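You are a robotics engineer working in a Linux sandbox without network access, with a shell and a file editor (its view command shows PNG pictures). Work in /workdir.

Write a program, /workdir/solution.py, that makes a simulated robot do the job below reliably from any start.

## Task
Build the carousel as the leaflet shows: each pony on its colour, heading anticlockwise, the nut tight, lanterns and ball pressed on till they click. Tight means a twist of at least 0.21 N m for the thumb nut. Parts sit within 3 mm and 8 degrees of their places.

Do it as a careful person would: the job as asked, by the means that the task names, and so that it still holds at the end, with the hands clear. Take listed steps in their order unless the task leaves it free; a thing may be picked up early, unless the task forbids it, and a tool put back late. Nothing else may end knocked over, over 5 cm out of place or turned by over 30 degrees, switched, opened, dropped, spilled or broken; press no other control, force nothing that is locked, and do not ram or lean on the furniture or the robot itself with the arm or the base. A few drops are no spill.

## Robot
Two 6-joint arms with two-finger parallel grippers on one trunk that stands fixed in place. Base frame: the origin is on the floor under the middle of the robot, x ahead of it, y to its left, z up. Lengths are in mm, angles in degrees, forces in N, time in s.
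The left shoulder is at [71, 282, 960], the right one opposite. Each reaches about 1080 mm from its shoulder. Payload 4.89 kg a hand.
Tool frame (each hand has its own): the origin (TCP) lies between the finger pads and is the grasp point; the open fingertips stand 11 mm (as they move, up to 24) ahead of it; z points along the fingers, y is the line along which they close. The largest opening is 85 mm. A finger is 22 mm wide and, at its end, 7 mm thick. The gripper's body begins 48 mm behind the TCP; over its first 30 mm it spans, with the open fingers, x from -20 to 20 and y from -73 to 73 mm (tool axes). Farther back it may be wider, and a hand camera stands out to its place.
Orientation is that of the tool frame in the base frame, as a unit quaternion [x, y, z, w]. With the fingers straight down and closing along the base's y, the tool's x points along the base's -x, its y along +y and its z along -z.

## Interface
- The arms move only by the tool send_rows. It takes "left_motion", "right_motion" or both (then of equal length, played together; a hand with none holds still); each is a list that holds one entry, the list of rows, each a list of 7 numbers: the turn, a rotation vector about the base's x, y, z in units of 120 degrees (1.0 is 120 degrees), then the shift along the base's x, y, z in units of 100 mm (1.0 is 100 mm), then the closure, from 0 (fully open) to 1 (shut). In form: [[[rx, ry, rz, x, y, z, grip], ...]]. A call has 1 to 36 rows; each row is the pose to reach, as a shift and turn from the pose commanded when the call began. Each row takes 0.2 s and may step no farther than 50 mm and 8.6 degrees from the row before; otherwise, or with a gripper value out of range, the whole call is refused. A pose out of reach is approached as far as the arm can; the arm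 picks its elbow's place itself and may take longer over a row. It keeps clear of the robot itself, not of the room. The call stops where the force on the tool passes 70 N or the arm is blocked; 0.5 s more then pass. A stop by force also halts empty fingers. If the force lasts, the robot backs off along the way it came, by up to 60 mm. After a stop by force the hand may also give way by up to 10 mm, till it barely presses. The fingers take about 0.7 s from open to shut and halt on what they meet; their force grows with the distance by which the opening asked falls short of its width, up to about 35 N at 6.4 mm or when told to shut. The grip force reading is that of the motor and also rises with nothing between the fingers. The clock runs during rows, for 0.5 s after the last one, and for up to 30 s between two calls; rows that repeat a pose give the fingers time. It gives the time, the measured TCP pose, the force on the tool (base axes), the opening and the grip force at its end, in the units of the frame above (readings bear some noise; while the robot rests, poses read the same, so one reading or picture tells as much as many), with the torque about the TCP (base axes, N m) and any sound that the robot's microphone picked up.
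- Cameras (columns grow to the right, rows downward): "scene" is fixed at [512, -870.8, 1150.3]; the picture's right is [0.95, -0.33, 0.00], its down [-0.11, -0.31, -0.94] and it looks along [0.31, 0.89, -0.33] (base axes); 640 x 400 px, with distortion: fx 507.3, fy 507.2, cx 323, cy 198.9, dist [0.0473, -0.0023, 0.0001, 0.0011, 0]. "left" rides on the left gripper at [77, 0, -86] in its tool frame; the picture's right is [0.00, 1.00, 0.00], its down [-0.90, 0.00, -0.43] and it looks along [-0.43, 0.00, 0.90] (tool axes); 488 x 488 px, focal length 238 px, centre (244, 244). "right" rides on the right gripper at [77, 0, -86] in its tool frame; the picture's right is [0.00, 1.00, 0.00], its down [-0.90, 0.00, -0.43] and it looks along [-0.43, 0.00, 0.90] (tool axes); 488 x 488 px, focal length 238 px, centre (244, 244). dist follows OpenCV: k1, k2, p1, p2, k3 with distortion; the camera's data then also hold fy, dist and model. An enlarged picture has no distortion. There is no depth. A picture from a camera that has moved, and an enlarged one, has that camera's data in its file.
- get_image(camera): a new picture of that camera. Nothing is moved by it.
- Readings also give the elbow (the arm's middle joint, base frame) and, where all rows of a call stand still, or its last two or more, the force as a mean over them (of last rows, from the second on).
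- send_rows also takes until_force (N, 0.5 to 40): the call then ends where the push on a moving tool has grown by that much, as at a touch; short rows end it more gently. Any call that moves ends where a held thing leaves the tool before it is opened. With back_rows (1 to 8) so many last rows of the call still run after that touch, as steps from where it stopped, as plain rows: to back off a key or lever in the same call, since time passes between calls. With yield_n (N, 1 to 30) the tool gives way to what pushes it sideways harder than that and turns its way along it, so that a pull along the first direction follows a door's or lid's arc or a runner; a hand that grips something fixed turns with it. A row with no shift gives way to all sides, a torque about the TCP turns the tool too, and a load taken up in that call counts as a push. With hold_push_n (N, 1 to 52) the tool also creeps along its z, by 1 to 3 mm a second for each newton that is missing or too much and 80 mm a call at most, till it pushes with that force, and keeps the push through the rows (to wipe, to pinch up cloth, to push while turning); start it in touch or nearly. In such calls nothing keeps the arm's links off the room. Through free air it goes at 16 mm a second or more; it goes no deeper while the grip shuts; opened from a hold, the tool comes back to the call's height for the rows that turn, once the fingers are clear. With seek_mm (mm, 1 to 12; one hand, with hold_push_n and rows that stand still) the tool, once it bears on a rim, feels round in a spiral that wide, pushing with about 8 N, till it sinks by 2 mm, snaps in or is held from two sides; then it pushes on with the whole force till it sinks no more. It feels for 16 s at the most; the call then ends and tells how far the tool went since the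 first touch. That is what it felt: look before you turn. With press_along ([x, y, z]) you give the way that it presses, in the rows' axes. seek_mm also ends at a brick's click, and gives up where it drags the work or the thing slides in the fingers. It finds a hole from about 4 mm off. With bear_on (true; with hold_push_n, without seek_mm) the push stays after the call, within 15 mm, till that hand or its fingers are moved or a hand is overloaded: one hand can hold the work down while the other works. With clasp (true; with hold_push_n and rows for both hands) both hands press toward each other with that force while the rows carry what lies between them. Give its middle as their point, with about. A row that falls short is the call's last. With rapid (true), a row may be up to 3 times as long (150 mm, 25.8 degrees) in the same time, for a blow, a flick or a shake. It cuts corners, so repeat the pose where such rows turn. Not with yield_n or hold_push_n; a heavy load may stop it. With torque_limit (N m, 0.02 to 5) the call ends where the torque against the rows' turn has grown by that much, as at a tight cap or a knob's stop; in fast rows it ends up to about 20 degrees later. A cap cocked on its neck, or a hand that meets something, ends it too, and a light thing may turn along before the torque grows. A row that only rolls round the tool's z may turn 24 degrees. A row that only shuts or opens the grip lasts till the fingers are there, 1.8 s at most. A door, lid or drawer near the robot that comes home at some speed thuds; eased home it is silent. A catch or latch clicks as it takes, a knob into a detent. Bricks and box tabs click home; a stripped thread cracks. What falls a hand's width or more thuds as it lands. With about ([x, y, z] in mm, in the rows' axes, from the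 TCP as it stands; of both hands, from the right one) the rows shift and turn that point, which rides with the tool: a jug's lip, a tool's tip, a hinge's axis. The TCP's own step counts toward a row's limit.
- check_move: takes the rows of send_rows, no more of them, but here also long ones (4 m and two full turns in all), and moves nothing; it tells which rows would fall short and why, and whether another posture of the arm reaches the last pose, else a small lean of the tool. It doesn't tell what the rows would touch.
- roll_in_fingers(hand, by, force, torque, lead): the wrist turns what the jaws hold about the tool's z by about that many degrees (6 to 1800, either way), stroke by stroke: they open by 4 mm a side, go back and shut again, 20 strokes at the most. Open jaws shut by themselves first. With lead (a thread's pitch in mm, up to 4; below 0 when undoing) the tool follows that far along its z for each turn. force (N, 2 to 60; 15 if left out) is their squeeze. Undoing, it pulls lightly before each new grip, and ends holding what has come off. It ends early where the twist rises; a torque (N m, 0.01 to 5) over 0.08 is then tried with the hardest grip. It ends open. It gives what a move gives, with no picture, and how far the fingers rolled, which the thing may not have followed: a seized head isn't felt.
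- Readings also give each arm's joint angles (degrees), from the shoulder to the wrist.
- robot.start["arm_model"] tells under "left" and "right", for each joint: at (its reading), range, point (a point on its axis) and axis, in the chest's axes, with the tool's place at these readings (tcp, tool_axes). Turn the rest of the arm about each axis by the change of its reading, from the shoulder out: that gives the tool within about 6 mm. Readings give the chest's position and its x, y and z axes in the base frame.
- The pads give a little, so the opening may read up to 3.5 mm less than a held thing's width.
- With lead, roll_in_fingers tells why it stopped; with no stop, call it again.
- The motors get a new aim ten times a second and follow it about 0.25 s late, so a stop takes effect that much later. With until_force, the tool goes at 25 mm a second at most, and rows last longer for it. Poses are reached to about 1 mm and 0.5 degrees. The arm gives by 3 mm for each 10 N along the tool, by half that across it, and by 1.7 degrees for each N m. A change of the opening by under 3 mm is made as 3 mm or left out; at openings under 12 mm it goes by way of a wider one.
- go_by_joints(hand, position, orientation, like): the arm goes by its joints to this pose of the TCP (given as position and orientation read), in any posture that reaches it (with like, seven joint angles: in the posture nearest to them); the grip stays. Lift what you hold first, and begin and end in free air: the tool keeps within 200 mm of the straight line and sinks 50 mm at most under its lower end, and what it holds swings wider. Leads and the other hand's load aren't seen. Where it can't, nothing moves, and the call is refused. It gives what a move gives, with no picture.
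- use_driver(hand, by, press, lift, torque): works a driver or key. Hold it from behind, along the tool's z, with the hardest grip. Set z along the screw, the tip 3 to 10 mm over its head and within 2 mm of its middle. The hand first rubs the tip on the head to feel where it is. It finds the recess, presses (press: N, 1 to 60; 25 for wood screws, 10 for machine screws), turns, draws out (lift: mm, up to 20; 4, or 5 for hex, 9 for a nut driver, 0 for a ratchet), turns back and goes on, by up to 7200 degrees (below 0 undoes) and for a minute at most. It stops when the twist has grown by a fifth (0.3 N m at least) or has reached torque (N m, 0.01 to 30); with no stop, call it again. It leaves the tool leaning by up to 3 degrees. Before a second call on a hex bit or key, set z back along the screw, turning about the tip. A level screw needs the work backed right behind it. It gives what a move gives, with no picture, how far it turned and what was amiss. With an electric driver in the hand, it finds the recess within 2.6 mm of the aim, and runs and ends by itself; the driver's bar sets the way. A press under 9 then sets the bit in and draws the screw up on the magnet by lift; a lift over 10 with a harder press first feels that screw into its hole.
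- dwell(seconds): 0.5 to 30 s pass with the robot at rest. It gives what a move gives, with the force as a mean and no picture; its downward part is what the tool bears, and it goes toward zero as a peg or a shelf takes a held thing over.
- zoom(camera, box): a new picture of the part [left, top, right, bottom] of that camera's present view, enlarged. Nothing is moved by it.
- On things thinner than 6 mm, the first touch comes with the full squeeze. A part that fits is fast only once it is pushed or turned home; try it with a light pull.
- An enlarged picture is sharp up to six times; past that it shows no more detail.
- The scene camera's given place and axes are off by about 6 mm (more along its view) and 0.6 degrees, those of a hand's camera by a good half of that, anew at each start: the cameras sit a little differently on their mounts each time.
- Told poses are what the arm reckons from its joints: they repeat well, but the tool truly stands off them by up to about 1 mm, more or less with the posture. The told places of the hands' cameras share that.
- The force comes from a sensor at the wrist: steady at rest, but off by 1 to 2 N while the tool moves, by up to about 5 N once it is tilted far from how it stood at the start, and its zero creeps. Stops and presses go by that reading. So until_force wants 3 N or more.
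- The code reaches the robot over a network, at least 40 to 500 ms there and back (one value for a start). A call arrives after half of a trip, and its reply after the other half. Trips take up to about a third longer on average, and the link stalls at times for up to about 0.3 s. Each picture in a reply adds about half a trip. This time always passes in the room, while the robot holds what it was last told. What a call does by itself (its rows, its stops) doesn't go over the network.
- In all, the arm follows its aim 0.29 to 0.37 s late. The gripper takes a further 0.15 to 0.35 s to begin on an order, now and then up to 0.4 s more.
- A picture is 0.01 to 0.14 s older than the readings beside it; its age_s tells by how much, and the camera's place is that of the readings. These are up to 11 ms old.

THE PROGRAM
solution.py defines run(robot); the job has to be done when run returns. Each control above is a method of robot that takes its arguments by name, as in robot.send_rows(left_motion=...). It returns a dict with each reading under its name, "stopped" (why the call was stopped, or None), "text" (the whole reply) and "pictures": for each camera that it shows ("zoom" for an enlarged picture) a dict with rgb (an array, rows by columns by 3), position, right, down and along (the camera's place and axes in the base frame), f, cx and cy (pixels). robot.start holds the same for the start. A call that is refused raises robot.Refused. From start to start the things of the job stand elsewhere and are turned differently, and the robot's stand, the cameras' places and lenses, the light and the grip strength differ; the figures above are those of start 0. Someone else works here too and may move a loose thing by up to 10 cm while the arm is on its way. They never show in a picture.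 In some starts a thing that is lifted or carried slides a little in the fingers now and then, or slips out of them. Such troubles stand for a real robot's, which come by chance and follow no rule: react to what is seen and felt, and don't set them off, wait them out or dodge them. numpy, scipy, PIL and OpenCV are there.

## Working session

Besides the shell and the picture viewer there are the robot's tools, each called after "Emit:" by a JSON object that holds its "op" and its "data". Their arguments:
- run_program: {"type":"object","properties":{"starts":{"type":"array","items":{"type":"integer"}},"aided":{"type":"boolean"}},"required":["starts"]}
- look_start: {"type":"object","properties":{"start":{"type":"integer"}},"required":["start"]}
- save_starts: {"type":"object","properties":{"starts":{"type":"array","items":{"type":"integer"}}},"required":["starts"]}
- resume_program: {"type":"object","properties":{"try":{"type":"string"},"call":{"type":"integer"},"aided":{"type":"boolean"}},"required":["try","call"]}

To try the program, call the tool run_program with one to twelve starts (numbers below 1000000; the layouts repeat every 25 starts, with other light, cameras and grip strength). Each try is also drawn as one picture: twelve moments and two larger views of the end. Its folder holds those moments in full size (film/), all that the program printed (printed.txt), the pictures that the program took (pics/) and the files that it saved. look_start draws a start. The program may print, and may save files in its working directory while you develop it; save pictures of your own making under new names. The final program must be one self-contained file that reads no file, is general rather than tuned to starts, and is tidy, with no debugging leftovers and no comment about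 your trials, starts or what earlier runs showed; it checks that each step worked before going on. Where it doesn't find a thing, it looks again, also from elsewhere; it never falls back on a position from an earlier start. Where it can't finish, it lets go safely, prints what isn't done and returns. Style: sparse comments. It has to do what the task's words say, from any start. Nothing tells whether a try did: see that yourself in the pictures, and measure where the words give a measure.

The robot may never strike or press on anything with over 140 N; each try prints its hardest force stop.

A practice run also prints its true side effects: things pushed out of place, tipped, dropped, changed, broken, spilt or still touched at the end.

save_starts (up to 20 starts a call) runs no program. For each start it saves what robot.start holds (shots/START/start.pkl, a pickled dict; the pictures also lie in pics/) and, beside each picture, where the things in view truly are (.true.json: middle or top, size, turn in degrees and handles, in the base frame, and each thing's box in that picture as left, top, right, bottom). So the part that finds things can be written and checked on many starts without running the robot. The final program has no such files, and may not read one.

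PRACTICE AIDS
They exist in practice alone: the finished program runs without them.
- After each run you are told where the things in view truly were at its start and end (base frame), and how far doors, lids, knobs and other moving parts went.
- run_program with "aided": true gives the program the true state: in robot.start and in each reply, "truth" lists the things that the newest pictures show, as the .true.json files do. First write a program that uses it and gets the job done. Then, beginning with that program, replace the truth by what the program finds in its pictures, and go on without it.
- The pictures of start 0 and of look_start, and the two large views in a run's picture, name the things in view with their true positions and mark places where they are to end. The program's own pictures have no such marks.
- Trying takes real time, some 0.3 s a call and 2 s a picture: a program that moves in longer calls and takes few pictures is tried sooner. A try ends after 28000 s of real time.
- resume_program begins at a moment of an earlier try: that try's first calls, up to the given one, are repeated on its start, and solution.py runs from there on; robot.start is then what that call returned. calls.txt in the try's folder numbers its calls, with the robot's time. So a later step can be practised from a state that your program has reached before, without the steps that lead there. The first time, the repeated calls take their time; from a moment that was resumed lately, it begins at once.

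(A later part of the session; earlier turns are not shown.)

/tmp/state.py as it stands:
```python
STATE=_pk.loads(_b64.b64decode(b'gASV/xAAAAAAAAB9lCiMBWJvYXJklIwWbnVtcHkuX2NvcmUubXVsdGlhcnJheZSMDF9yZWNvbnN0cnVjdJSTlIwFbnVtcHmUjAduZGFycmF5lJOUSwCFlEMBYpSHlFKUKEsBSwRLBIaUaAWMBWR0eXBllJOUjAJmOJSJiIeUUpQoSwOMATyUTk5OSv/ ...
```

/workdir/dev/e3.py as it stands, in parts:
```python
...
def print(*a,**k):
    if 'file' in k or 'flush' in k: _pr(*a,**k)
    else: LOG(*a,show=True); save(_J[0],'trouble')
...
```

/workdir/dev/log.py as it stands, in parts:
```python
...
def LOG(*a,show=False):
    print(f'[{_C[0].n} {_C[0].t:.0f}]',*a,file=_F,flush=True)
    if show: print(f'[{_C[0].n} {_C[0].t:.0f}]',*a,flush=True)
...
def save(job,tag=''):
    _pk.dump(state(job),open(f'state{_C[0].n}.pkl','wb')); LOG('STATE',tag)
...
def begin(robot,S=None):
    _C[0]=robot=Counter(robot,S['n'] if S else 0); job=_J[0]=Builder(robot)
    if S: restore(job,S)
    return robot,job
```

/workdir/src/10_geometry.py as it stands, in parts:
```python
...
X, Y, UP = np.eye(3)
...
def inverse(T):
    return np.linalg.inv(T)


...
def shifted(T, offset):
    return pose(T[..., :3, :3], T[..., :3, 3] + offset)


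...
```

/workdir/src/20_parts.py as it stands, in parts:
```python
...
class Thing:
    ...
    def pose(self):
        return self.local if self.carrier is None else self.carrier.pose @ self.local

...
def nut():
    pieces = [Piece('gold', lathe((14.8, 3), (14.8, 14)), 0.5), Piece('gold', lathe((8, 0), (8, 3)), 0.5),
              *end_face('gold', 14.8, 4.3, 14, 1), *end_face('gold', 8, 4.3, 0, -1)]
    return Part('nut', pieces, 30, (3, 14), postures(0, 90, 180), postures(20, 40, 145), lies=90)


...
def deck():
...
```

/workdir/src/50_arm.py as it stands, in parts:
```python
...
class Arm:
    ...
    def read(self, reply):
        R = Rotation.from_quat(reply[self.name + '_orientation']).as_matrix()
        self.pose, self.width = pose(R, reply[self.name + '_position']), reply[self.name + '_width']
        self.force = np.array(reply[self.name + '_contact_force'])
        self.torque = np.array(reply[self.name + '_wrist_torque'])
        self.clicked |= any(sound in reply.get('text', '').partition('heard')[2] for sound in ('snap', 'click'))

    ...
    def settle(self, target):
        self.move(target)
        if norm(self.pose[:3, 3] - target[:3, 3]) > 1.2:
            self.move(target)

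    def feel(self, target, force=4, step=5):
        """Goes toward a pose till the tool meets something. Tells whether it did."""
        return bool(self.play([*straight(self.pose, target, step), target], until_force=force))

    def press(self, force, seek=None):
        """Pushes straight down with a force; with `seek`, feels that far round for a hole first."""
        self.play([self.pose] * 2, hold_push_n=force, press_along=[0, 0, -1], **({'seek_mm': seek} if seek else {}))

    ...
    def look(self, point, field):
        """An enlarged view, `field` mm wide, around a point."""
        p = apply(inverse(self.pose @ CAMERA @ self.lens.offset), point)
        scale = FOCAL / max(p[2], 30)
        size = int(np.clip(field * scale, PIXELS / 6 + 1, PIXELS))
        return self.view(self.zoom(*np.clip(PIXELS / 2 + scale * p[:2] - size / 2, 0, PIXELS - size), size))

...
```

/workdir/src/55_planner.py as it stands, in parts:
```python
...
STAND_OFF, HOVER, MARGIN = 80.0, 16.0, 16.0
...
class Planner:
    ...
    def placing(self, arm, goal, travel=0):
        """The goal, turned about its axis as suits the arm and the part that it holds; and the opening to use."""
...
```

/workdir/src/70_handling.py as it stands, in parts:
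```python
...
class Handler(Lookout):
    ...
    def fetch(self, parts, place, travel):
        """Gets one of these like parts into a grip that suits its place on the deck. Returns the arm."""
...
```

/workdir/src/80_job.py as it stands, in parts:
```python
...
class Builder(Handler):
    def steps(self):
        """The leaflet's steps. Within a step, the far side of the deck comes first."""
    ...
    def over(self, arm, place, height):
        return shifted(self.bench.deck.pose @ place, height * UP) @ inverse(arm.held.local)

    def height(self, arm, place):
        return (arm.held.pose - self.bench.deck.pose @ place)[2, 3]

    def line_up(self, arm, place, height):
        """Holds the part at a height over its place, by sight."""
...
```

```bash
cd /workdir && cat src/60_survey.py src/70_handling.py src/80_job.py
```

```text
# ---------------------------------------------------------------- looking about

class Lookout:
    """Moves the arms about, and keeps what is known of the bench up to date."""

    # camera places over the board, for the left hand; the right one takes their mirror images
    EYES = [(-150, 130), (-170, 420), (-20, 330), (-20, 150), (-120, 520), (-260, 0)]

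    def __init__(self, robot):
        self.bench, self.arms = Bench(), [Arm(robot, 'left', 1), Arm(robot, 'right', -1)]
        self.arms[1].partner, self.arms[0].partner = self.arms

    def obstacles(self, arm):
        return self.bench.things(arm.held) if self.bench.board.local is not None else []

    def go(self, arm, target):
        if norm(arm.pose - target) > 3:
            self.park(arm.partner)
            arm.follow(route(arm, target, self.obstacles(arm)))

    def park(self, arm):
        if norm(arm.pose - home(arm.side)) > 10:
            arm.follow(route(arm, home(arm.side), self.obstacles(arm)))

    def aim(self, arm, point, distance, yaw, tilt=0, toward=None):
        """Takes a camera to `distance` from a point, with the hand leaning as reach demands. Tells whether it could."""
        toward = azimuth(point - arm_base(arm.side)) if toward is None else toward
        R = turn(heading(toward - 90), np.arange(tilt, 50, 4.0)) @ turn(UP, yaw) @ DOWN
        poses = pose(R, point - R @ (CAMERA[:3, 3] + distance * unit([-0.35, 0, 0.94])))
        room = sphere_gaps(poses, padded_hand(OPEN), [*self.obstacles(arm), self.bench.deck], 30, arm.side)
        fine = poses[(solve_arm(poses, arm.side)[0] > 4) & (room > 25)]
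        if len(fine):
            self.go(arm, fine[0])
            arm.grip(0 if arm.held else OPEN)
        return len(fine) > 0

    def fit_deck(self, views, spread, reaches, point=np.zeros(3)):
        """Fits the carousel to views; if it agrees, sets the deck upright so that this point of it keeps its place."""
        bench, carousel = self.bench, self.bench.carousel()
        score = fit(views, carousel, bench.scenery(), spread, reaches)
        if score > SEEN:
            R = turn(UP, azimuth(carousel.pose[:3, 0]))
            x, y, _ = apply(carousel.pose, point) - R @ point
            bench.deck.put(pose(R, [x, y, bench.deck.pose[2, 3]]))
        return score

    def find_deck(self):
        """Finds the deck wherever it stands."""
        for x, y, side in grid([560, 480], [200, 330], [1, -1]):
            arm = self.arms[int(side < 0)]
            self.go(arm, pose(turn(Y, -20) @ DOWN, [x, side * y, 1090]))
            view = arm.look_around()
            if spot_deck(view, self.bench.deck) > 0.2 if self.bench.board.local is None else self.follow_deck(view):
                return
        raise Trouble('the deck was not found')

    def follow_deck(self, view):
        """Looks for the deck, with all that is on it, round the place where it stood."""
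        bench, known, carousel = self.bench, self.bench.deck.pose, self.bench.carousel()
        middle, places = carousel.middle, [known]
        yaws = turn(UP, np.arange(-180, 180, 10.0)) @ known[:3, :3]
        for T in guesses(view, carousel, [bench.leaflet], middle, 150, yaws, 3):
            ray = apply(T, carousel.centre) - view.eye
            places.append(shifted(T, ray * (known - T)[2, 3] / ray[2]))
        results = []
        for T in places:
            bench.deck.put(T)
            results.append((self.fit_deck([view], [12, 12, 1, 0.3, 0.3, 6], [12, 8, 4, 2.5, 1.5]), bench.deck.pose))
        score, T = max(results, key=lambda result: result[0])
        bench.deck.put(T if score > SEEN else known)
        return score > SEEN

    def deck_views(self, arm):
        """Views of the bare deck from several sides, and where each has its spots."""
        bench, views, marks = self.bench, [], []
        toward = azimuth(bench.deck.pose[:3, 3] - arm_base(arm.side))
        for tilt, swerve, twist in (15, 0, 0), (22, 0, 75), (22, 0, -75), (35, -35 * arm.side, 0):
            if self.aim(arm, bench.deck.pose[:3, 3], 390, toward + swerve + twist, tilt, toward + swerve):
                view, seen = arm.look(bench.deck.pose[:3, 3], 240), deck()
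                if spot_deck(view, seen) > 0.15:
                    balance_colours([view], seen) if not views else None
                    if fit([view], seen, [], [5, 5, 10, 0.5, 0.5, 3], [4, 2, 1]) > SEEN:
                        views.append(view)
                        marks.append(view.local(apply(seen.pose, SPOT_RING * heading(np.array([*SPOTS.values()], float)))))
                        bench.deck.put(pose(turn(UP, azimuth(seen.pose[:3, 0])), seen.pose[:3, 3]))
        return views, marks

    def calibrate(self, arm):
        """Returns what the camera's place was found from: its views, their marks and the deck."""
        for _ in range(4):
            views, marks = self.deck_views(arm)
            if len(views) >= 3:
                balance_colours(views, self.bench.deck)
                T, miss = calibrate(views, self.bench.deck, marks)
                if miss < 1.5:
                    self.bench.deck.put(T)
                    return views, deck().put(T), marks
            arm.lens.offset = np.eye(4)
            self.find_deck()
        raise Trouble('the deck could not be measured')

    def touch_board(self, arm):
        """The height of the deck's top, from where this arm's fingertips meet the board; None if that fails."""
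        bench = self.bench
        poses = pose(DOWN, np.array(bench.free_spots(bench.nut)) + (tip_reach(0) + 5) * UP)
        merit = ease(arm, poses, bench.things(), 0, 0, 30)
        if np.isinf(merit.max()):
            return None
        arm.grip(0)
        self.go(arm, shifted(poses[merit.argmax()], 20 * UP))
        arm.feel(poses[merit.argmax()])
        touched = arm.feel(shifted(arm.pose, -11 * UP), step=1)
        level = arm.pose[2, 3] - tip_reach(0) + DECK_HEIGHT
        arm.move(shifted(arm.pose, 20 * UP))
        return level if touched and abs(level - bench.deck.pose[2, 3]) < 4 else None

    def check_deck(self, arm, point=np.zeros(3)):
        view = arm.look(apply(self.bench.deck.pose, point / 2), 280)
        if self.fit_deck([view], [3, 3, 1, 0.3, 0.3, 2], [5, 2.5, 1.2, 0.8], point) < SEEN:
            raise Trouble('the deck is not where it was')

    def watch_deck(self, arm):
        """Checks the deck from afar, which is less exact than what is known if it has not moved."""
        known = self.bench.deck.pose
        self.check_deck(arm)
        if norm(self.bench.deck.pose[:3, 3] - known[:3, 3]) < 4:
            self.bench.deck.put(known)

    def look_over(self, arm, eye):
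        board = self.bench.board.pose
        if self.aim(arm, apply(board, [eye[0], eye[1] * arm.side, 346]), 0, azimuth(board[:3, 0])):
            return [arm.look_around()]
        return []

    def overview(self, arm):
        return [view for eye in self.EYES[:3] for view in self.look_over(arm, eye)]

    def survey(self):
        bench, sights, views = self.bench, [], []
        self.find_deck()
        bench.lay_out()
        for arm in self.arms:
            sights.append(self.calibrate(arm))
            views += self.overview(arm)
        bench.set_level(bench.deck.pose[2, 3])
        bench.fit_fixtures(views)
        self.take_stock(views, bench.parts)
        levels = []
        for arm, sight in zip(self.arms[::-1], sights[::-1]):
            levels.append(calibrate(*sight, self.touch_board(arm))[0][2, 3])
        bench.set_level(np.mean(levels))

    def take_stock(self, views, parts):
        """Finds these parts in the views; for any that are missing, looks from other places too."""
        self.bench.scan(views, parts)
        for arm, eye in itertools.product(self.arms, self.EYES[3:]):
            missing = [part for part in parts if part.local is None]
            if missing:
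                self.bench.scan(self.look_over(arm, eye), missing)
# ---------------------------------------------------------------- picking up and putting down

def nearest_match(part, T, old):
    """Of the poses in which a part looks the same as at T, the one nearest to an old pose."""
    if part.keyed:
        return T
    if part.reversible and T[:3, 2] @ old[:3, 2] < 0:
        T = T @ pose(turn(X, 180), part.height * UP)
    return pose(swing(old[:3, 2], T[:3, 2]) @ old[:3, :3], T[:3, 3])


class Handler(Lookout):
    def __init__(self, robot):
        super().__init__(robot)
        self.planner = Planner(self.bench, self.arms)

    def look_again(self, arm, part):
        """Measures a loose part anew from where the arm stands."""
        bench, before = self.bench, part.pose
        view = arm.look(part.middle, 2 * part.radius + 50)
        score, T = bench.sighting([view], part, part.middle, 18)
        floor = apply(before, part.points)[:, 2].min(), 1.0
        close = fit([view], part, bench.things(part), [4, 4, 4, 4, 4, 8], [4, 2.5, 1.5, 1], floor=floor, least=0.5)
        if close > 0.9 * max(score, SEEN):
            T = part.pose
        elif score < SEEN:
            part.put(before)
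            raise Trouble(f'the {part.name} is not where it was')
        part.put(T if part is bench.canopy else nearest_match(part, T, before))

    def look_in_hand(self, arm):
        """Measures how the held part sits in the fingers."""
        part = arm.held
        if not arm.holding:
            raise Trouble(f'the {part.name} is not in the fingers')
        view, held, others = arm.look(part.middle, 2 * part.radius + 25), part.pose, self.bench.things(part)
        axes, pivot = arm.pose[:3, :3], apply(arm.pose, [0, 0, 15])
        best = fit([view], part, others, [0.8, 1, 0.8, 1, 2.5, 1], [3, 1.5, 1, 0.7], axes), part.pose
        for slide, twist in (0, 0), (7, 0), (0, 18), (0, -18), (0, 40), (0, -40):
            if best[0] < 0.45:
                part.put(shifted(turned(held, turn(axes[:, 1], twist), pivot), slide * unit(axes[:, 2] - UP)))
                score = fit([view], part, others, [4, 1.5, 4, 2, 8, 2], [4, 2.5, 1.5, 1, 0.7], axes)
                best = max(best, (score - 0.05, part.pose), key=lambda result: result[0])
        part.put(inverse(arm.pose) @ (best[1] if best[0] > SEEN else held), arm)

    def pick(self, plan):
        """Returns False, with the part left alone, if a close look shows that the plan does not suit."""
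        arm, part, target, (_, _, width, opening) = plan.arm, plan.part, plan.pick, plan.holds
        arm.grip(opening)
        for _ in range(3):
            self.go(arm, backed(target, STAND_OFF))
            before = part.pose
            self.look_again(arm, part)
            target = nearest_match(part, part.pose, before) @ inverse(before) @ target
            others = self.bench.things(part)
            if np.isinf(ease(arm, shifted(target, UP)[None], others, width, opening, part.rise)):
                return False
            if norm(backed(target, STAND_OFF)[:3, 3] - arm.pose[:3, 3]) < 15:
                break
        arm.move(backed(target, 50), 16)
        arm.settle(backed(target, 24))
        if arm.feel(target, 5):
            if norm(arm.pose[:3, 3] - target[:3, 3]) > 4:
                arm.move(backed(arm.pose, STAND_OFF))
                raise Trouble(f'something is in the way of the {part.name}')
            arm.move(shifted(arm.pose, 1.2 * UP))
        arm.grip(0)
        centred = arm.pose @ pose(p=apply(inverse(arm.pose), target[:3, 3])[1] * Y)
        arm.held, arm.span = part.put(inverse(centred) @ part.pose, arm), width
        self.lift(arm)
        self.look_in_hand(arm)
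        return True

    def lift(self, arm):
        """Raises the held part till it is clear of what it may stand on."""
        x, y, z = apply(inverse(self.bench.deck.pose), arm.held.middle)
        threaded = np.hypot(x, y) < 12
        arm.move(shifted(arm.pose, (arm.held.rise + threaded * max(ROD_LENGTH + arm.held.height / 2 - z, 0)) * UP), 7)

    def release(self, arm, opening):
        arm.ease_off()
        part, arm.held = arm.held, None
        part.put(part.pose)
        arm.grip(opening)
        arm.move(backed(arm.pose, STAND_OFF), 14)

    def set_down(self, arm, rest):
        part, placing = arm.held, self.planner.placing(arm, rest)
        if not placing:
            return self.put_aside(arm)
        rest, opening = placing
        self.go(arm, shifted(rest, HOVER * UP) @ inverse(part.local))
        self.look_in_hand(arm)
        arm.move(shifted(rest, 5 * UP) @ inverse(part.local))
        arm.feel(shifted(arm.pose, -12 * UP), 3, 1)
        self.release(arm, opening)
        part.put(rest)

    def put_aside(self, arm):
        part = arm.held
        as_held = [resting(part, part.pose[:3, :3], spot) for spot in self.bench.free_spots(part)]
        for rest in *self.planner.rest_poses(part), *as_held:
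            if self.planner.placing(arm, rest):
                return self.set_down(arm, rest)
        raise Trouble(f'there is no place for the {part.name}')

    def fetch(self, parts, place, travel):
        """Gets one of these like parts into a grip that suits its place on the deck. Returns the arm."""
        for _ in range(10):
            goal = self.bench.deck.pose @ place
            for arm in self.arms:
                if arm.held in parts and self.planner.placing(arm, goal, travel):
                    return arm
                if arm.held:
                    self.put_aside(arm)
            plan = self.planner.next_move([part for part in parts if part.carrier is None], goal, travel)
            if self.pick(plan) and plan.rest is not None:
                self.set_down(plan.arm, plan.rest)
        raise Trouble('no grip was found')
# ---------------------------------------------------------------- building

Step = namedtuple('Step', 'name parts place travel finish')
PROBES = np.vstack([np.zeros(3), 1.8 * heading(np.arange(0, 360, 60.0)), 3.4 * heading(np.arange(30, 390, 30.0))])


class Builder(Handler):
    def steps(self):
        """The leaflet's steps. Within a step, the far side of the deck comes first."""
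        bench, level = self.bench, 0
        far = bench.deck.pose[0, :3]

        def on_rod(part, level, finish):
            return Step(part.name, [part], pose(p=level * UP), ROD_LENGTH - level, finish)

        for drum in bench.drums:
            yield on_rod(drum, level, self.lower)
            level += drum.height
        for number, angle in enumerate(sorted(STUDS, key=lambda angle: -far @ heading(angle)), 1):
            yield Step(f'lantern {number}', bench.lanterns, around(angle, STUD_RING), STUD_HEIGHT, self.press_on)
        for part, angle in sorted(zip(bench.ponies, SPOTS.values()), key=lambda pair: -far @ heading(pair[1])):
            yield Step(part.name, [part], around(angle, SPOT_RING) @ pose(turn(UP, 90.0)), TENON_HEIGHT, self.slot_in)
        for part, finish in (bench.canopy, self.lower), (bench.collar, self.lower), (bench.nut, self.screw_on):
            yield on_rod(part, level, finish)
            level += part.height
        yield on_rod(bench.ball, ROD_LENGTH - 8, self.press_on)

    def over(self, arm, place, height):
        return shifted(self.bench.deck.pose @ place, height * UP) @ inverse(arm.held.local)

    def height(self, arm, place):
        return (arm.held.pose - self.bench.deck.pose @ place)[2, 3]

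    def line_up(self, arm, place, height):
        """Holds the part at a height over its place, by sight."""
        bench = self.bench
        for _ in range(3):
            self.go(arm, self.over(arm, place, height))
            self.look_in_hand(arm)
            if arm.held is bench.canopy:
                self.watch_deck(arm.partner)
            else:
                self.check_deck(arm, place[:3, 3] + (height - HOVER) * UP)
            if norm(self.over(arm, place, height)[:3, 3] - arm.pose[:3, 3]) < 4:
                return
        raise Trouble(f'the {arm.held.name} does not line up')

    def lower(self, arm, place):
        """Lowers the held part to its place, feeling for the hole wherever it catches."""
        for _ in range(8):
            arm.feel(shifted(arm.pose, -(self.height(arm, place) + 3) * UP), 4, 2)
            caught = self.height(arm, place)
            if caught > 2.5:
                arm.press(7)
                arm.ease_off()
            if self.height(arm, place) > max(caught - 2, 2.5):
                arm.press(8, seek=5)
            if self.height(arm, place) < 2.5:
                return
        raise Trouble(f'the {arm.held.name} does not go down')

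    def slot_in(self, arm, place):
        """A pony would tip if it were dragged, so it is lifted between tries."""
        for aside in PROBES:
            arm.settle(shifted(self.over(arm, place, TENON_HEIGHT + 3), aside))
            arm.feel(shifted(self.over(arm, place, -3), aside), 3, 1.2)
            if self.height(arm, place) < 2.5:
                return
            arm.move(shifted(arm.pose, (TENON_HEIGHT + 4 - self.height(arm, place)) * UP))
            self.look_in_hand(arm)
        raise Trouble(f'the {arm.held.name} does not go on')

    def press_on(self, arm, place):
        arm.clicked = False
        for force in 8, 8, 14, 20, 27, 34:
            arm.press(force, seek=5 if self.height(arm, place) > 6 or force == 8 else None)
            if arm.clicked:
                return
        raise Trouble(f'the {arm.held.name} does not click')

    def screw_on(self, arm, place):
        raise Trouble('todo')

    def mount(self, arm, step):
        bench, part = self.bench, arm.held
        goal, opening = self.planner.placing(arm, bench.deck.pose @ step.place, step.travel)
        place = inverse(bench.deck.pose) @ goal
        self.line_up(arm, place, step.travel + HOVER)
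        arm.settle(self.over(arm, place, step.travel + 4))
        step.finish(arm, place)
        self.release(arm, opening)
        part.put(place, bench.deck)
        if not self.in_place([arm.look(part.middle, 2 * part.radius + 50)], part):
            raise Trouble(f'the {part.name} is not in its place')

    def sight_on_post(self, views, part, place, heights):
        """How well a part is seen over its place at the best of these heights, and its pose there."""
        bench, results = self.bench, []
        for height in heights:
            T = shifted(bench.deck.pose @ place, height * UP)
            showing = [view for view in views if view.holds(view.project(part.put(T).middle))]
            showing.sort(key=lambda view: norm(view.eye - part.middle))
            score = fit(showing[:3], part, bench.things(part), [2, 2, 3, 3, 3, 3], [3, 1.5, 1]) if showing else 0
            results.append((score * (norm(part.middle - apply(T, part.centre)) < 5), part.pose))
        return max(results, key=lambda result: result[0])

    def in_place(self, views, part):
        place = part.local
        score, _ = self.sight_on_post(views, part, place, [0])
        part.put(place, self.bench.deck)
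        return score > SEEN

    def back_off(self, arm):
        arm.ease_off()
        if arm.held:
            self.lift(arm)
            if not arm.holding:
                arm.held.put(None)
                arm.held = None

    def recover(self, step, unsure):
        """Gets the hands clear and looks at everything anew. `unsure` are the parts let go at the step's place."""
        bench = self.bench
        for arm in self.arms:
            self.back_off(arm)
        self.find_deck()
        views = [view for arm in self.arms for view in self.overview(arm)]
        for part in unsure:
            if not self.in_place(views, part):
                part.put(None)
        loose = bench.loose()
        for part in [part for part in step.parts if part.local is None][:1]:
            score, T = self.sight_on_post(views, part, step.place, np.arange(step.travel, -1, -step.travel / (1 + step.travel // 6)))
            part.put(T if score > 0.45 else None)
            loose = [other for other in loose if other is not part or part.local is None]
        self.take_stock(views, loose)

    def carry_out(self, step):
        parts = [part for part in step.parts if part.carrier is not self.bench.deck]

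        def mounted():
            return [part for part in parts if part.carrier is self.bench.deck]

        for attempt in range(6):
            try:
                if attempt:
                    self.recover(step, mounted())
                if not mounted():
                    self.mount(self.fetch(parts, step.place, step.travel), step)
                return
            except Trouble as trouble:
                print(f'{step.name}: {trouble}')
        raise Trouble(f'the {step.name} could not be put on')
```

```bash
cd /workdir && cat dev/log.py dev/e3.py dev/sub.py build.sh res.sh dev/v0.py dev/plan_eval.py; ls dev
```

```text
# dev only: logging, state saving
import pickle as _pk, time as _tm, base64 as _b64, sys as _sys
np.set_printoptions(precision=1,suppress=True,linewidth=200)
class Counter:
    def __init__(s,r,n0=0): s._r=r; s.n=n0; s.t=r.start['t']; s.start=r.start; s.Refused=r.Refused
    def __getattr__(s,k):
        f=getattr(s._r,k)
        def g(**kw):
            s.n+=1; r=f(**kw); s.t=r.get('t',s.t)
            ex=[l for l in r['text'].split('\n') if l.strip() and not l.startswith(('stopped','t:','left_','right_','chest','left joints','right joints','pictures'))]
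            if ex and k not in('zoom','get_image'): LOG('   !!',' / '.join(ex)[:300])
            return r
        return g
_C=[None]; _F=open('log.txt','w')
def LOG(*a,show=False):
    print(f'[{_C[0].n} {_C[0].t:.0f}]',*a,file=_F,flush=True)
    if show: print(f'[{_C[0].n} {_C[0].t:.0f}]',*a,flush=True)
def state(job):
    b=job.bench; f=lambda t:(t.local, None if t.carrier is None else 'deck' if t.carrier is b.deck else t.carrier.name)
    return {'board':b.board.local,'leaflet':b.leaflet.local,'deck':b.deck.local,'parts':[f(p) for p in b.parts],'lens':[(a.lens.offset,a.lens.balance,a.opening) for a in job.arms],'n':_C[0].n}
def save(job,tag=''):
    _pk.dump(state(job),open(f'state{_C[0].n}.pkl','wb')); LOG('STATE',tag)
def restore(job,S):
    b=job.bench; b.board.put(S['board']); b.leaflet.put(S['leaflet']); b.deck.put(S['deck'])
    C={None:None,'deck':b.deck,'left':job.arms[0],'right':job.arms[1]}
    for p,(T,c) in zip(b.parts,S['parts']):
        p.put(T,C[c])
        if c in('left','right'): C[c].held=p; C[c].span=round(C[c].width+0.4)
    for a,(o,bal,op) in zip(job.arms,S['lens']): a.lens.offset,a.lens.balance,a.opening=o,bal,op
def _wrap(cls,name,after):
    f=getattr(cls,name)
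    def g(s,*a,**k):
        pre=after(s,a,k,None,None) if after.__code__.co_argcount==5 else None
        t=_tm.process_time()
        r=f(s,*a,**k)
        (after(s,a,k,r,pre if pre is not None else 0) if after.__code__.co_argcount==5 else after(s,a,k,r)); return r
    setattr(cls,name,g)
def _d(A,B): return f'{(A[:3,3]-B[:3,3])} {rotvec(A[:3,:3]@B[:3,:3].T)}'
def _play(s,a,k,r): LOG(f'  {s.name[0]} play {len(a[0])} {k or ""} at {s.pose[:3,3]} err {s.pose[:3,3]-a[0][-1][:3,3]} f {s.force} w {s.width}',(r or '')[:90])
_wrap(Arm,'play',_play)
_fit0=fit
def fit(views,thing,others,spread,reaches,*a,**k):
    T=thing.pose; r=_fit0(views,thing,others,spread,reaches,*a,**k)
    if _sys._getframe(1).f_code.co_name!='sighting':
        LOG(f' fit {_sys._getframe(1).f_code.co_name} {thing.name} {r:.2f} {_d(thing.pose,T)}')
        if KEEP: _pk.dump(([(v.told,(v.rgb*255).astype(np.uint8),v.focal,v.middle,v.lens.offset,v.lens.balance,[h.pose for h in v.hands],v.width) for v in views],thing.name,T,thing.pose,state(_J[0])),open(f'fit{_C[0].n}.pkl','wb')) if len(views)==1 else None
    return r
KEEP=True; _J=[None]
_v0=View.__init__
def _vi(s,picture,lens,width,*b): _v0(s,picture,lens,width,*b); s.width=width
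View.__init__=_vi
def _sight(s,a,k,r):
    if _sys._getframe(2).f_code.co_name!='scan': LOG(f' sighting {a[1].name} {r[0]:.2f}', r[1] is not None and (apply(r[1],a[1].centre),r[1][:3,2]))
_wrap(Bench,'sighting',_sight)
def _plan(s,a,k,r):
    p=a[0]; G=inverse(p.part.pose)@p.pick if not r else inverse(p.part.local)
    LOG(f'PICK {p.part.name} {p.arm.name} merit {p.merit:.2f} open {p.holds.opening:.0f}/{p.holds.width:.0f} {'STAGE' if p.rest is not None else ''} ok {r} lean {angle_between(G[:3,2],-UP)*np.sign(G[2,0]+1e-9):.0f} tcp {G[:3,3]}')
_wrap(Handler,'pick',_plan)
def begin(robot,S=None):
    _C[0]=robot=Counter(robot,S['n'] if S else 0); job=_J[0]=Builder(robot)
    if S: restore(job,S)
    return robot,job
_pr=print
def print(*a,**k):
    if 'file' in k or 'flush' in k: _pr(*a,**k)
    else: LOG(*a,show=True); save(_J[0],'trouble')
def run(robot):
    robot,job=begin(robot,globals().get('STATE')); b=job.bench
    if b.deck.local is None:
        job.survey(); save(job,'survey'); LOG([p.name for p in b.parts if p.local is None],b.deck.pose[:3,3],show=True)
    for k,step in enumerate(job.steps()):
        if any(p.carrier is b.deck and norm(apply(p.local,p.centre)-apply(step.place,p.centre))<1 for p in step.parts): continue
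        if step.name=='nut': save(job,'before nut'); break
        try: job.carry_out(step)
        except Trouble as e: LOG('GIVE UP',e,show=True); return
        save(job,step.name)
    LOG('end',show=True)
def sub(f,a,b,n=1):
    f='/workdir/'+f; s=open(f).read(); assert s.count(a)>=1,(f,a); open(f,'w').write(s.replace(a,b) if n==0 else s.replace(a,b,n))
def between(f,a,b,new):
    f='/workdir/'+f; s=open(f).read(); i=s.index(a); j=s.index(b,i) if b else len(s); open(f,'w').write(s[:i]+new+s[j:])
#!/bin/sh
# build.sh [extra files...]  -> solution.py
cd /workdir
python3 - "$@" <<'P'
import sys,glob
parts=[open(f).read().strip('\n') for f in sorted(glob.glob('src/*.py'))+sys.argv[1:]]
open('solution.py','w').write('\n\n\n'.join(parts)+'\n')
P
#!/bin/sh
# res.sh RUN CALL extra.py : build a solution that resumes with the saved state
python3 - "$1" "$2" <<'P'
import sys,base64
d=open(f'/workdir/runs/{sys.argv[1]}/state{sys.argv[2]}.pkl','rb').read()
open('/tmp/state.py','w').write(f"STATE=_pk.loads(_b64.b64decode({base64.b64encode(d)!r}))\n")
P
cd /workdir; ./build.sh dev/log.py /tmp/state.py $3
import sys,pickle,time; sys.path.insert(0,'/workdir')
import glob
for _f in sorted(glob.glob('/workdir/src/*.py')): exec(compile(open(_f).read(),_f,'exec'))
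from PIL import Image,ImageDraw
np.set_printoptions(precision=2,suppress=True,linewidth=170)
def se3(v): return pose(rotation(v[3:]),v[:3])
def sheet(ims,out='/tmp/a.png',W=1900):
    x=y=h=0; pos=[]
    for i in ims:
        if x+i.width>W: x=0;y+=h;h=0
        pos.append((x,y)); x+=i.width; h=max(h,i.height)
    M=Image.new('RGB',(W if y else x,y+h))
    for i,p in zip(ims,pos): M.paste(i,p)
    M.save(out)
def overlay(view,things,others=(),size=470,crop=False,name='',reach=1.0,found=True):
    rgb=(np.clip(view.rgb*view.lens.balance,0,1)**0.8*255).astype(np.uint8)
    os_=[Outline(view,t,[o for o in list(others)+list(things) if o is not t]).search(reach) for t in things]
    box=(0,0,len(rgb),len(rgb))
    if crop:
        p=np.vstack([view.project(apply(t.pose,t.points)) for t in things]).clip(0,len(rgb)); c=(p.min(0)+p.max(0))/2; h=max((p.max(0)-p.min(0)).max()/2*(1.25 if crop is True else crop),12)
        box=(int(c[0]-h),int(c[1]-h),int(c[0]-h)+int(2*h),int(c[1]-h)+int(2*h))
    k=size/(box[2]-box[0]); im=Image.fromarray(rgb).crop(box).resize((size,size),Image.BICUBIC); d=ImageDraw.Draw(im)
    for t,o in zip(things,os_):
        ag=o.agreement(t.pose) if len(o.pixels) else []
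        for p,a in zip(o.pixels,ag):
            x,y=(p+.5-box[:2])*k; d.rectangle([x-.5,y-.5,x+.5,y+.5],fill=(0,255,0) if a>.5 else (255,255,0) if a>.15 else (255,0,255))
    d.text((3,3),name,fill=(255,255,255),stroke_width=1,stroke_fill=(0,0,0))
    return im
def loadpic(path):
    import json
    j=json.load(open(path[:-4]+'.json')); j['rgb']=np.array(Image.open(path).convert('RGB')); return j
K1={'left':np.array([0.61,1.,-4.88,-0.12,0.55,-0.6]),'right':np.array([-2.04,-3.2,0.06,0.13,-0.06,-0.24])}
def lenses1():
    L={}
    for h in K1: L[h]=Lens(); L[h].offset=se3(K1[h])
    return L
def residuals(views,thing,others=()):
    out={}
    for v in views:
        o=Outline(v,thing,others).search(1.2); m=o.misses(thing.pose)
        for c,l,x,s in zip(o.colours,o.local,m,o.strength):
            if s>.3: out.setdefault(c,[]).append(x)
    return {str(c):(len(x),round(float(np.median(x)),2),round(float(np.std(x)),2)) for c,x in out.items()}
def loadstart(n):
    f=glob.glob('/workdir/runs/01[01]_start%d/data.pkl'%n)[0]; D=pickle.load(open(f,'rb')); C=pickle.load(open('/workdir/dev/cal.pkl','rb')); L={}
    for h in ('left','right'):
        L[h]=Lens(); L[h].offset,L[h].balance,T=C[f[9:],h]
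    tr=[t for t in D['truth'] if 'deck' in t['name']][0]
    V={k:[View(x[1],L[x[0]],x[2]) for x in D[k]] for k in ('over','deck','wide')}
    return V,T,D['truth'],pose(turn(UP,tr['yaw']+90.),[*tr['centre'][:2],751])
STARTS=[100,104,106,109,105,107,110,113,116,119,122,124]
def loadworld(n):
    W=pickle.load(open(f'/workdir/dev/world{n}.pkl','rb')); b=Bench(); b.board.put(W['board']); b.leaflet.put(W['leaflet']); b.deck.put(W['deck'])
    for p,T in zip(b.parts,W['parts']): p.put(T)
    return b
def start1():
    D=pickle.load(open('/workdir/runs/007_start1/geo.pkl','rb')); L=lenses1()
    VS={k:[View(x[1],L[x[0]],85) for x in v] for k,v in D.items()}
    dk=deck().put(pose(p=[810,40,777]))
    for h in L:
        vs=[v for v in VS['deck'] if v.lens is L[h]]
        if vs: balance_colours(vs,dk)
    return VS,L,dk
def resmap(views,thing,others=(),key=None,reach=1.2,each=False):
    out={}
    for v in views:
        T0=thing.pose
        if each: fit([v],thing,others,[1,1,1,.5,.5,.5],[1.5,1,.7])
        o=Outline(v,thing,others).search(reach); m=o.misses(thing.pose)
        for c,l,x,s in zip(o.colours,o.local,m,o.strength):
            if s>.4: out.setdefault((str(c),*key(l)),[]).append(x)
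        thing.put(T0)
    return ' '.join(f"{k}:{len(x)} {np.median(x):+.2f}" for k,x in sorted(out.items()) if len(x)>7)
def shapefit(make,p0,groups,others=lambda:[],iters=4,each=0.0,sig=1.0,reach=(1.5,1.2,1,.8,.8,.8)):
    """groups: list of (views,T). Fits shape params; pose per group (+ small freedom per view)."""
    p=np.array(p0,float); Ts=[[T for v in vs] for vs,T in groups]; GT=[T for _,T in groups]
    for it in range(iters):
        th=make(*p); n=len(p); ths=[make(*(p+0.1*np.eye(n)[k])) for k in range(n)]
        nv=sum(len(vs) for vs,_ in groups); N=n+6*len(groups)+6*nv; H=np.zeros((N,N)); g=np.zeros(N); iv=0; ms=[]
        H[:n,:n]+=np.eye(n)/sig**2; g[:n]+=(np.array(p0)-p)/sig**2
        for gi,(vs,_) in enumerate(groups):
            a=n+6*gi; H[a:a+6,a:a+6]+=np.eye(6)*0.05
            for vi,v in enumerate(vs):
                T=Ts[gi][vi]; th.put(T); o=Outline(v,th,others()).search(reach[it]); m=o.misses(T); piv=apply(T,th.centre); b_=n+6*len(groups)+6*iv; iv+=1
                W=np.diag(np.r_[[each+1e-3]*3,[each*.3+1e-3]*3]**-2); H[b_:b_+6,b_:b_+6]+=W
                g[b_:b_+6]+=W@np.r_[apply(GT[gi],th.centre)-piv,rotvec(GT[gi][:3,:3]@T[:3,:3].T)]
                if not len(m): continue
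                Jp=o.slopes(T,piv); J=np.zeros((len(m),N)); J[:,a:a+6]=Jp; J[:,b_:b_+6]=Jp
                # nearest vertices carry the shape derivative
                d=np.zeros((len(m),n,3)); P=th.points; dP=np.stack([(t.points-P)/0.1 for t in ths],1); k0=0; best=np.full(len(m),9.)
                for pc in th.pieces:
                    Q=pc.points; px=v.project(apply(T,Q)); ok=(o.colours==pc.colour)&(abs(pc.distance(o.local))<0.02)
                    if ok.any():
                        h=cv2.convexHull(px.astype(np.float32),returnPoints=False)[:,0]; A,B=Q[h],Q[np.roll(h,-1)]; X_=o.local[ok]
                        t=np.clip(((X_[:,None]-A)*(B-A)).sum(-1)/np.maximum(((B-A)**2).sum(-1),1e-9),0,1); e=norm(X_[:,None]-A-t[...,None]*(B-A),axis=2); j=e.argmin(1); r=np.arange(len(j))
                        dd=dP[k0+h[j]]*(1-t[r,j])[:,None,None]+dP[k0+np.roll(h,-1)[j]]*t[r,j][:,None,None]; idx=np.flatnonzero(ok); up=e[r,j]<best[idx]; d[idx[up]]=dd[up]; best[idx[up]]=e[r,j][up]
                    k0+=len(Q)
                J[:,:n]=np.einsum('ij,ikj->ik',Jp[:,:3]@T[:3,:3],d)
                w=o.strength*o.trust/0.2**2/(1+(m/(0.4*reach[it]))**2)**2*.3; H+=J.T@(J*w[:,None]); g+=J.T@(m*w); ms+=list(m[o.strength>.4])
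        x=np.linalg.solve(H,g); p=p+x[:n]; iv=0
        for gi,(vs,_) in enumerate(groups):
            s=x[n+6*gi:n+6*gi+6]; mv=lambda T,s: shifted(turned(T,rotation(s[3:]),apply(T,th.centre)),s[:3]); GT[gi]=mv(GT[gi],s)
            for vi in range(len(vs)): b_=n+6*len(groups)+6*iv; iv+=1; Ts[gi][vi]=mv(Ts[gi][vi],s+x[b_:b_+6])
    print('p',p,'sd',np.sqrt(np.diag(np.linalg.inv(H))[:n]),'mad',round(np.median(np.abs(ms)),3),len(ms),[ (T[:3,3].round(1),T[:3,2].round(3)) for T in GT])
    return make(*p),Ts
class FakeArm:
    def __init__(s,name,side): s.name,s.side=name,side; s.held=None; s.width=s.opening=85; s.lens=Lens(); s.set(home(side)); s.parked=s.body
    def set(s,T): s.pose=T; s.body=arm_body(T,s.side)
def fakearms():
    a=[FakeArm('left',1),FakeArm('right',-1)]; a[0].partner,a[1].partner=a[1],a[0]; return a
def fromstate(S):
    if isinstance(S,str): S=pickle.load(open(f'/workdir/runs/{S}.pkl','rb'))
    b=Bench(); arms=fakearms(); b.board.put(S['board']); b.leaflet.put(S['leaflet']); b.deck.put(S['deck']); C={None:None,'deck':b.deck,'left':arms[0],'right':arms[1]}
    for p,(T,c) in zip(b.parts,S['parts']):
        p.put(T,C[c])
        if c in('left','right'): C[c].held=p; C[c].span=p.width
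    for a,(o,bal,op) in zip(arms,S['lens']): a.lens.offset,a.lens.balance,a.opening=o,bal,op
    return b,arms
def loadfit(run,n):
    vs,name,T0,T1,S=pickle.load(open(f'/workdir/runs/{run}/fit{n}.pkl','rb')); told,rgb,f,mid,off,bal,hands,w=vs[0]; b,arms=fromstate(S)
    L=Lens(); L.offset,L.balance=off,bal; v=View(dict(right=told[:3,0],down=told[:3,1],along=told[:3,2],position=told[:3,3],rgb=rgb,f=f,cx=mid[0]+.5,cy=mid[1]+.5),L,w)
    v.rgb=rgb.astype(np.float32)/255
    for a in arms:
        if a.held: a.set(hands[0])
    if name=='carousel': th=b.carousel(); others=b.scenery()
    elif name=='deck': th=deck(); others=[]
    else:
        th=min([p for p in b.parts if p.name==name and p.local is not None],key=lambda p:norm(p.pose-T1)); others=b.things(th)
    th.put(T1); return v,th,others,T0,b
def showfits(run,ns,size=470,out='/tmp/a.png'):
    ims=[]
    for n in ns:
        v,th,others,T0,b=loadfit(run,n); ims.append(overlay(v,[th],others,size=size,name=f'{n} {th.name}'))
    sheet(ims,out)
exec(open('/workdir/dev/v0.py').read())
def desc(T,P):
    G=inverse(P)@T; z=G[:3,2]; tilt=angle_between(z,-UP)*np.sign(G[2,0]+1e-9); return f'b{tilt:.0f}'
def plan_all(b,tag):
    arms=fakearms(); P=Planner(b,arms); job=Builder.__new__(Builder); job.bench=b; s=f'{tag} deck {b.deck.pose[:2,3].round()}: '; t0=time.time()
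    for step in job.steps():
        if any(p.carrier is b.deck and norm(apply(p.local,p.centre)-apply(step.place,p.centre))<1 for p in step.parts): continue
        parts=[p for p in step.parts if p.carrier is None]; goal=b.deck.pose@step.place; s+=f' {step.name[:2]}'; t=time.time()
        for _ in range(6):
            try: plan=P.next_move(parts,goal,step.travel); rest=plan.rest
            except Trouble as e: s+=f':FAIL({e})'; parts[0].put(step.place,b.deck); break
            if rest is None:
                s+=f':{plan.arm.name[0]}{plan.merit:.1f}{desc(plan.pick,plan.part.pose)}'+('n' if plan.holds.opening<plan.holds.width+10 else ''); plan.part.put(step.place,b.deck); break
            s+=f'[{plan.part.name[:2]} {plan.merit:.1f} {plan.holds.opening:.0f}/{plan.holds.width:.0f}]'; plan.part.put(rest)
        if time.time()-t>15: s+=f'({time.time()-t:.0f}s)'
    print(s,f'{time.time()-t0:.0f}s',flush=True)
for a in sys.argv[1:] or STARTS:
    plan_all(loadworld(int(a)) if str(a).isdigit() else fromstate(a)[0],a)
K1.pkl
base0.py
cal.pkl
e1.py
e2.py
e3.py
k0.py
log.py
m0.py
mont.py
old70.py
plan_eval.py
slides.py
sub.py
survey_eval.py
v0.py
world100.pkl
world104.pkl
world105.pkl
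world106.pkl
world107.pkl
world109.pkl
world110.pkl
world113.pkl
world116.pkl
world119.pkl
world122.pkl
world124.pkl
```

```bash
cd /workdir && cat > dev/e4.py <<'E'
_sg=side_grips
def side_grips(part,leans):
    P,q=_sg(part,leans)
    if part.name=='nut' and len(leans)==23:
        k=(P[:,2,2]<-0.999)&(abs(P[:,0,3])<0.1); return P[k],q[k]
    return P,q
def run(robot):
    robot,job=begin(robot,STATE); b=job.bench
    step=[s for s in job.steps() if s.name=='nut'][0]
    arm=job.fetch(step.parts,step.place,step.travel)
    goal,opening=job.planner.placing(arm,b.deck.pose@step.place,step.travel)
    place=inverse(b.deck.pose)@goal
    job.line_up(arm,place,step.travel+HOVER)
    arm.settle(job.over(arm,place,step.travel+4))
    save(job,'over rod')
    H=lambda s:LOG(s,f'h {job.height(arm,place):.1f} f {arm.force} tq {arm.torque.round(3).tolist()} w {arm.width}',show=True)
    arm.feel(shifted(arm.pose,-30*UP),4,1); H('feel')
    arm.press(8,seek=5); H('seek')
    arm.look(b.nut.middle,70)
    save(job,'on rod')
    for k in range(3):
        r=robot.roll_in_fingers(hand=arm.name,by=360,force=20,torque=0.3,lead=1.5); arm.read(r); LOG(r['text'],show=True); H('roll')
        arm.look(b.nut.middle,70)
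E
python3 - <<'P'
import pickle,numpy as np
np.set_printoptions(precision=1,suppress=True)
for r in ['019_start102/state634','019_start103/state883','019_start110/state592']:
    S=pickle.load(open(f'/workdir/runs/{r}.pkl','rb')); print(r,S['deck'][:3,3],[ (T[:3,3],T[:3,2]) for T,c in S['parts'][12:14]])
P
sed -i "s/'left joints','right joints','pictures'/'left joints','right joints','pictures','hardest'/" dev/log.py; grep -m3 '!!' runs/019_start110/log.txt; tail -3 runs/019_start110/calls.txt; ./res.sh 019_start110 592 dev/e4.py
```

```text
019_start102/state634 [812.6  41.2 776.7] [(array([ 672.1, -272.8,  751.7]), array([ 0., -0.,  1.])), (array([ 677. , -330.4,  757.6]), array([-0.8, -0.5,  0.2]))]
019_start103/state883 [809.2 -59.8 777.3] [(array([ 654.4, -333.8,  750.8]), array([ 0., -0.,  1.])), (array([ 674.5, -444.7,  750.8]), array([-0.,  0.,  1.]))]
019_start110/state592 [810.6  41.4 776.8] [(array([ 622.8, -232. ,  740. ]), array([-0., -0.,  1.])), (array([ 654.3, -322.2,  758. ]), array([ 0.9, -0.4,  0.2]))]
[110 218]    !! the right tool went since the first touch: [-0.3, 1.3, -79.5]
[136 272]    !! the right tool went since the first touch: [0.8, -1.0, -80.8]
[156 320]    !! the right tool went since the first touch: [0.8, 0.8, -80.1]
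590 1183.2 s send_rows
591 1185.5 s send_rows
592 1185.6 s zoom
```

Emit:
{"op": "resume_program", "data": {"try": "019_start110", "call": 592}}

```text
start 110: the program ran to its end; ended at 1313 s after 23 calls; force stops 0; side effects: none; picture: runs/020_start110/film.png
truly, at the start (base frame, mm): carousel deck middle [810.0, 40.0, 861.0], turned -90.0 degrees; pink pony middle [830.0, 330.0, 803.0], turned -90.0 degrees; blue pony middle [895.0, 425.0, 803.0], turned -90.0 degrees; yellow pony middle [830.0, 235.0, 803.0], turned -90.0 degrees; green pony middle [895.0, 235.0, 803.0], turned -90.0 degrees; orange pony middle [830.0, 425.0, 803.0], turned -90.0 degrees; purple pony middle [895.0, 330.0, 803.0], turned -90.0 degrees; teal column drum middle [643.0, -17.0, 765.0], turned 30.0 degrees; white column drum middle [600.0, -78.0, 754.0], turned -61.0 degrees; purple column drum middle [898.0, -103.0, 765.0], turned -23.0 degrees; orange column drum middle [809.0, -108.0, 765.0], turned 21.0 degrees; striped canopy middle [861.0, -326.0, 774.0], turned -131.0 degrees; canopy collar middle [623.0, -293.0, 745.0], turned 30.0 degrees; toy lantern middle [814.0, 486.0, 748.0], turned -33.0 degrees; toy lantern middle [961.0, 368.0, 748.0], turned -3.0 degrees; toy lantern middle [788.0, 240.0, 759.0], turned 146.0 degrees
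truly, at the end (base frame, mm): carousel deck middle [810.0, 41.0, 861.0], turned -91.0 degrees; pink pony middle [744.0, 43.0, 829.0], turned -91.0 degrees; blue pony middle [775.0, -15.0, 829.0], turned -31.0 degrees; yellow pony middle [841.0, -17.0, 829.0], turned 29.0 degrees; green pony middle [876.0, 40.0, 829.0], turned 88.0 degrees; orange pony middle [844.0, 98.0, 829.0], turned 148.0 degrees; purple pony middle [778.0, 100.0, 829.0], turned -151.0 degrees; teal column drum middle [810.0, 41.0, 791.0], turned 31.0 degrees; white column drum middle [810.0, 42.0, 819.0], turned -45.0 degrees; purple column drum middle [810.0, 41.0, 847.0], turned -8.0 degrees; orange column drum middle [810.0, 41.0, 875.0], turned 31.0 degrees; striped canopy middle [810.0, 41.0, 912.0], turned -106.0 degrees; canopy collar middle [810.0, 41.0, 940.0], turned 18.0 degrees; toy lantern middle [808.0, -50.0, 794.0], turned -127.0 degrees; toy lantern middle [732.0, 89.0, 794.0], turned -45.0 degrees; toy lantern middle [887.0, -6.0, 794.0], turned -127.0 degrees
.11, 0.0]
left_width: 44.0
left_grasp_force: 0.2
left_joint angles: [17.6, 53.3, 0.0, 35.3, 87.9, 90.0, -27.5]
left_elbow: [383.1, 310.1, 1214.1]
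right_position: [450.0, -439.7, 1070.0]
right_orientation: [-0.001, 1.0, -0.002, -0.002]
right_contact_force: [0.6, 0.7, 0.3]
right_mean force: [0.72, 0.99, 0.31]
right_wrist_torque: [-0.06, 0.11, -0.01]
right_width: 46.8
right_grasp_force: 0.1
right_joint angles: [-22.9, -16.5, 0.0, 114.6, 98.1, 90.2, -22.9]
right_elbow: [-48.1, -367.1, 1368.1]
chest position: [-0.1, -0.1, 960.0]
chest axes: [[1.0, 0.0, 0.0], [0.0, 1.0, 0.0], [0.0, 0.0, 1.0]]
fingers rolled: 360.0
strokes: 4
[610 1251] roll h 5.3 f [-0.6 -0.7 -0.2] tq [0.11, -0.11, 0.0] w 44.0
[612 1282] t: 1282.0
left_position: [810.2, 41.9, 978.6]
left_orientation: [0.387, 0.922, -0.003, -0.009]
left_contact_force: [0.3, -0.8, 0.4]
left_mean force: [0.2, -0.74, 0.46]
left_wrist_torque: [0.11, 0.03, 0.0]
left_width: 44.0
left_grasp_force: 0.1
left_joint angles: [17.5, 53.5, 0.0, 35.1, 87.6, 89.7, -28.0]
left_elbow: [384.1, 311.1, 1212.9]
right_position: [450.0, -439.7, 1070.0]
right_orientation: [-0.001, 1.0, -0.002, -0.002]
right_contact_force: [0.4, 1.0, 0.6]
right_mean force: [0.46, 1.03, 0.35]
right_wrist_torque: [-0.11, 0.08, 0.01]
right_width: 46.8
right_grasp_force: 0.1
right_joint angles: [-22.9, -16.5, 0.0, 114.6, 98.1, 90.2, -22.9]
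right_elbow: [-48.1, -367.1, 1368.1]
chest position: [-0.1, -0.1, 960.0]
chest axes: [[1.0, 0.0, 0.0], [0.0, 1.0, 0.0], [0.0, 0.0, 1.0]]
fingers rolled: 360.0
strokes: 4
[612 1282] roll h 4.2 f [ 0.3 -0.8  0.4] tq [0.11, 0.03, 0.0] w 44.0
[614 1313] t: 1313.0
left_position: [810.3, 41.4, 978.1]
left_orientation: [0.387, 0.922, -0.005, -0.011]
left_contact_force: [0.2, -0.7, 0.1]
left_mean force: [0.13, -0.79, 0.02]
left_wrist_torque: [0.12, 0.03, 0.02]
left_width: 44.0
left_grasp_force: 0.1
left_joint angles: [17.5, 53.8, 0.0, 34.5, 87.0, 89.6, -28.0]
left_elbow: [384.9, 310.0, 1211.1]
right_position: [450.0, -439.7, 1070.0]
right_orientation: [-0.001, 1.0, -0.002, -0.002]
right_contact_force: [0.4, 0.8, 0.3]
right_mean force: [0.44, 1.0, 0.43]
right_wrist_torque: [-0.08, 0.09, 0.0]
right_width: 46.8
right_grasp_force: 0.1
right_joint angles: [-22.9, -16.5, 0.0, 114.6, 98.1, 90.2, -22.9]
right_elbow: [-48.1, -367.1, 1368.1]
chest position: [-0.1, -0.1, 960.0]
chest axes: [[1.0, 0.0, 0.0], [0.0, 1.0, 0.0], [0.0, 0.0, 1.0]]
fingers rolled: 360.0
strokes: 4
[614 1313] roll h 3.7 f [ 0.2 -0.7  0.1] tq [0.12, 0.03, 0.02] w 44.0
```

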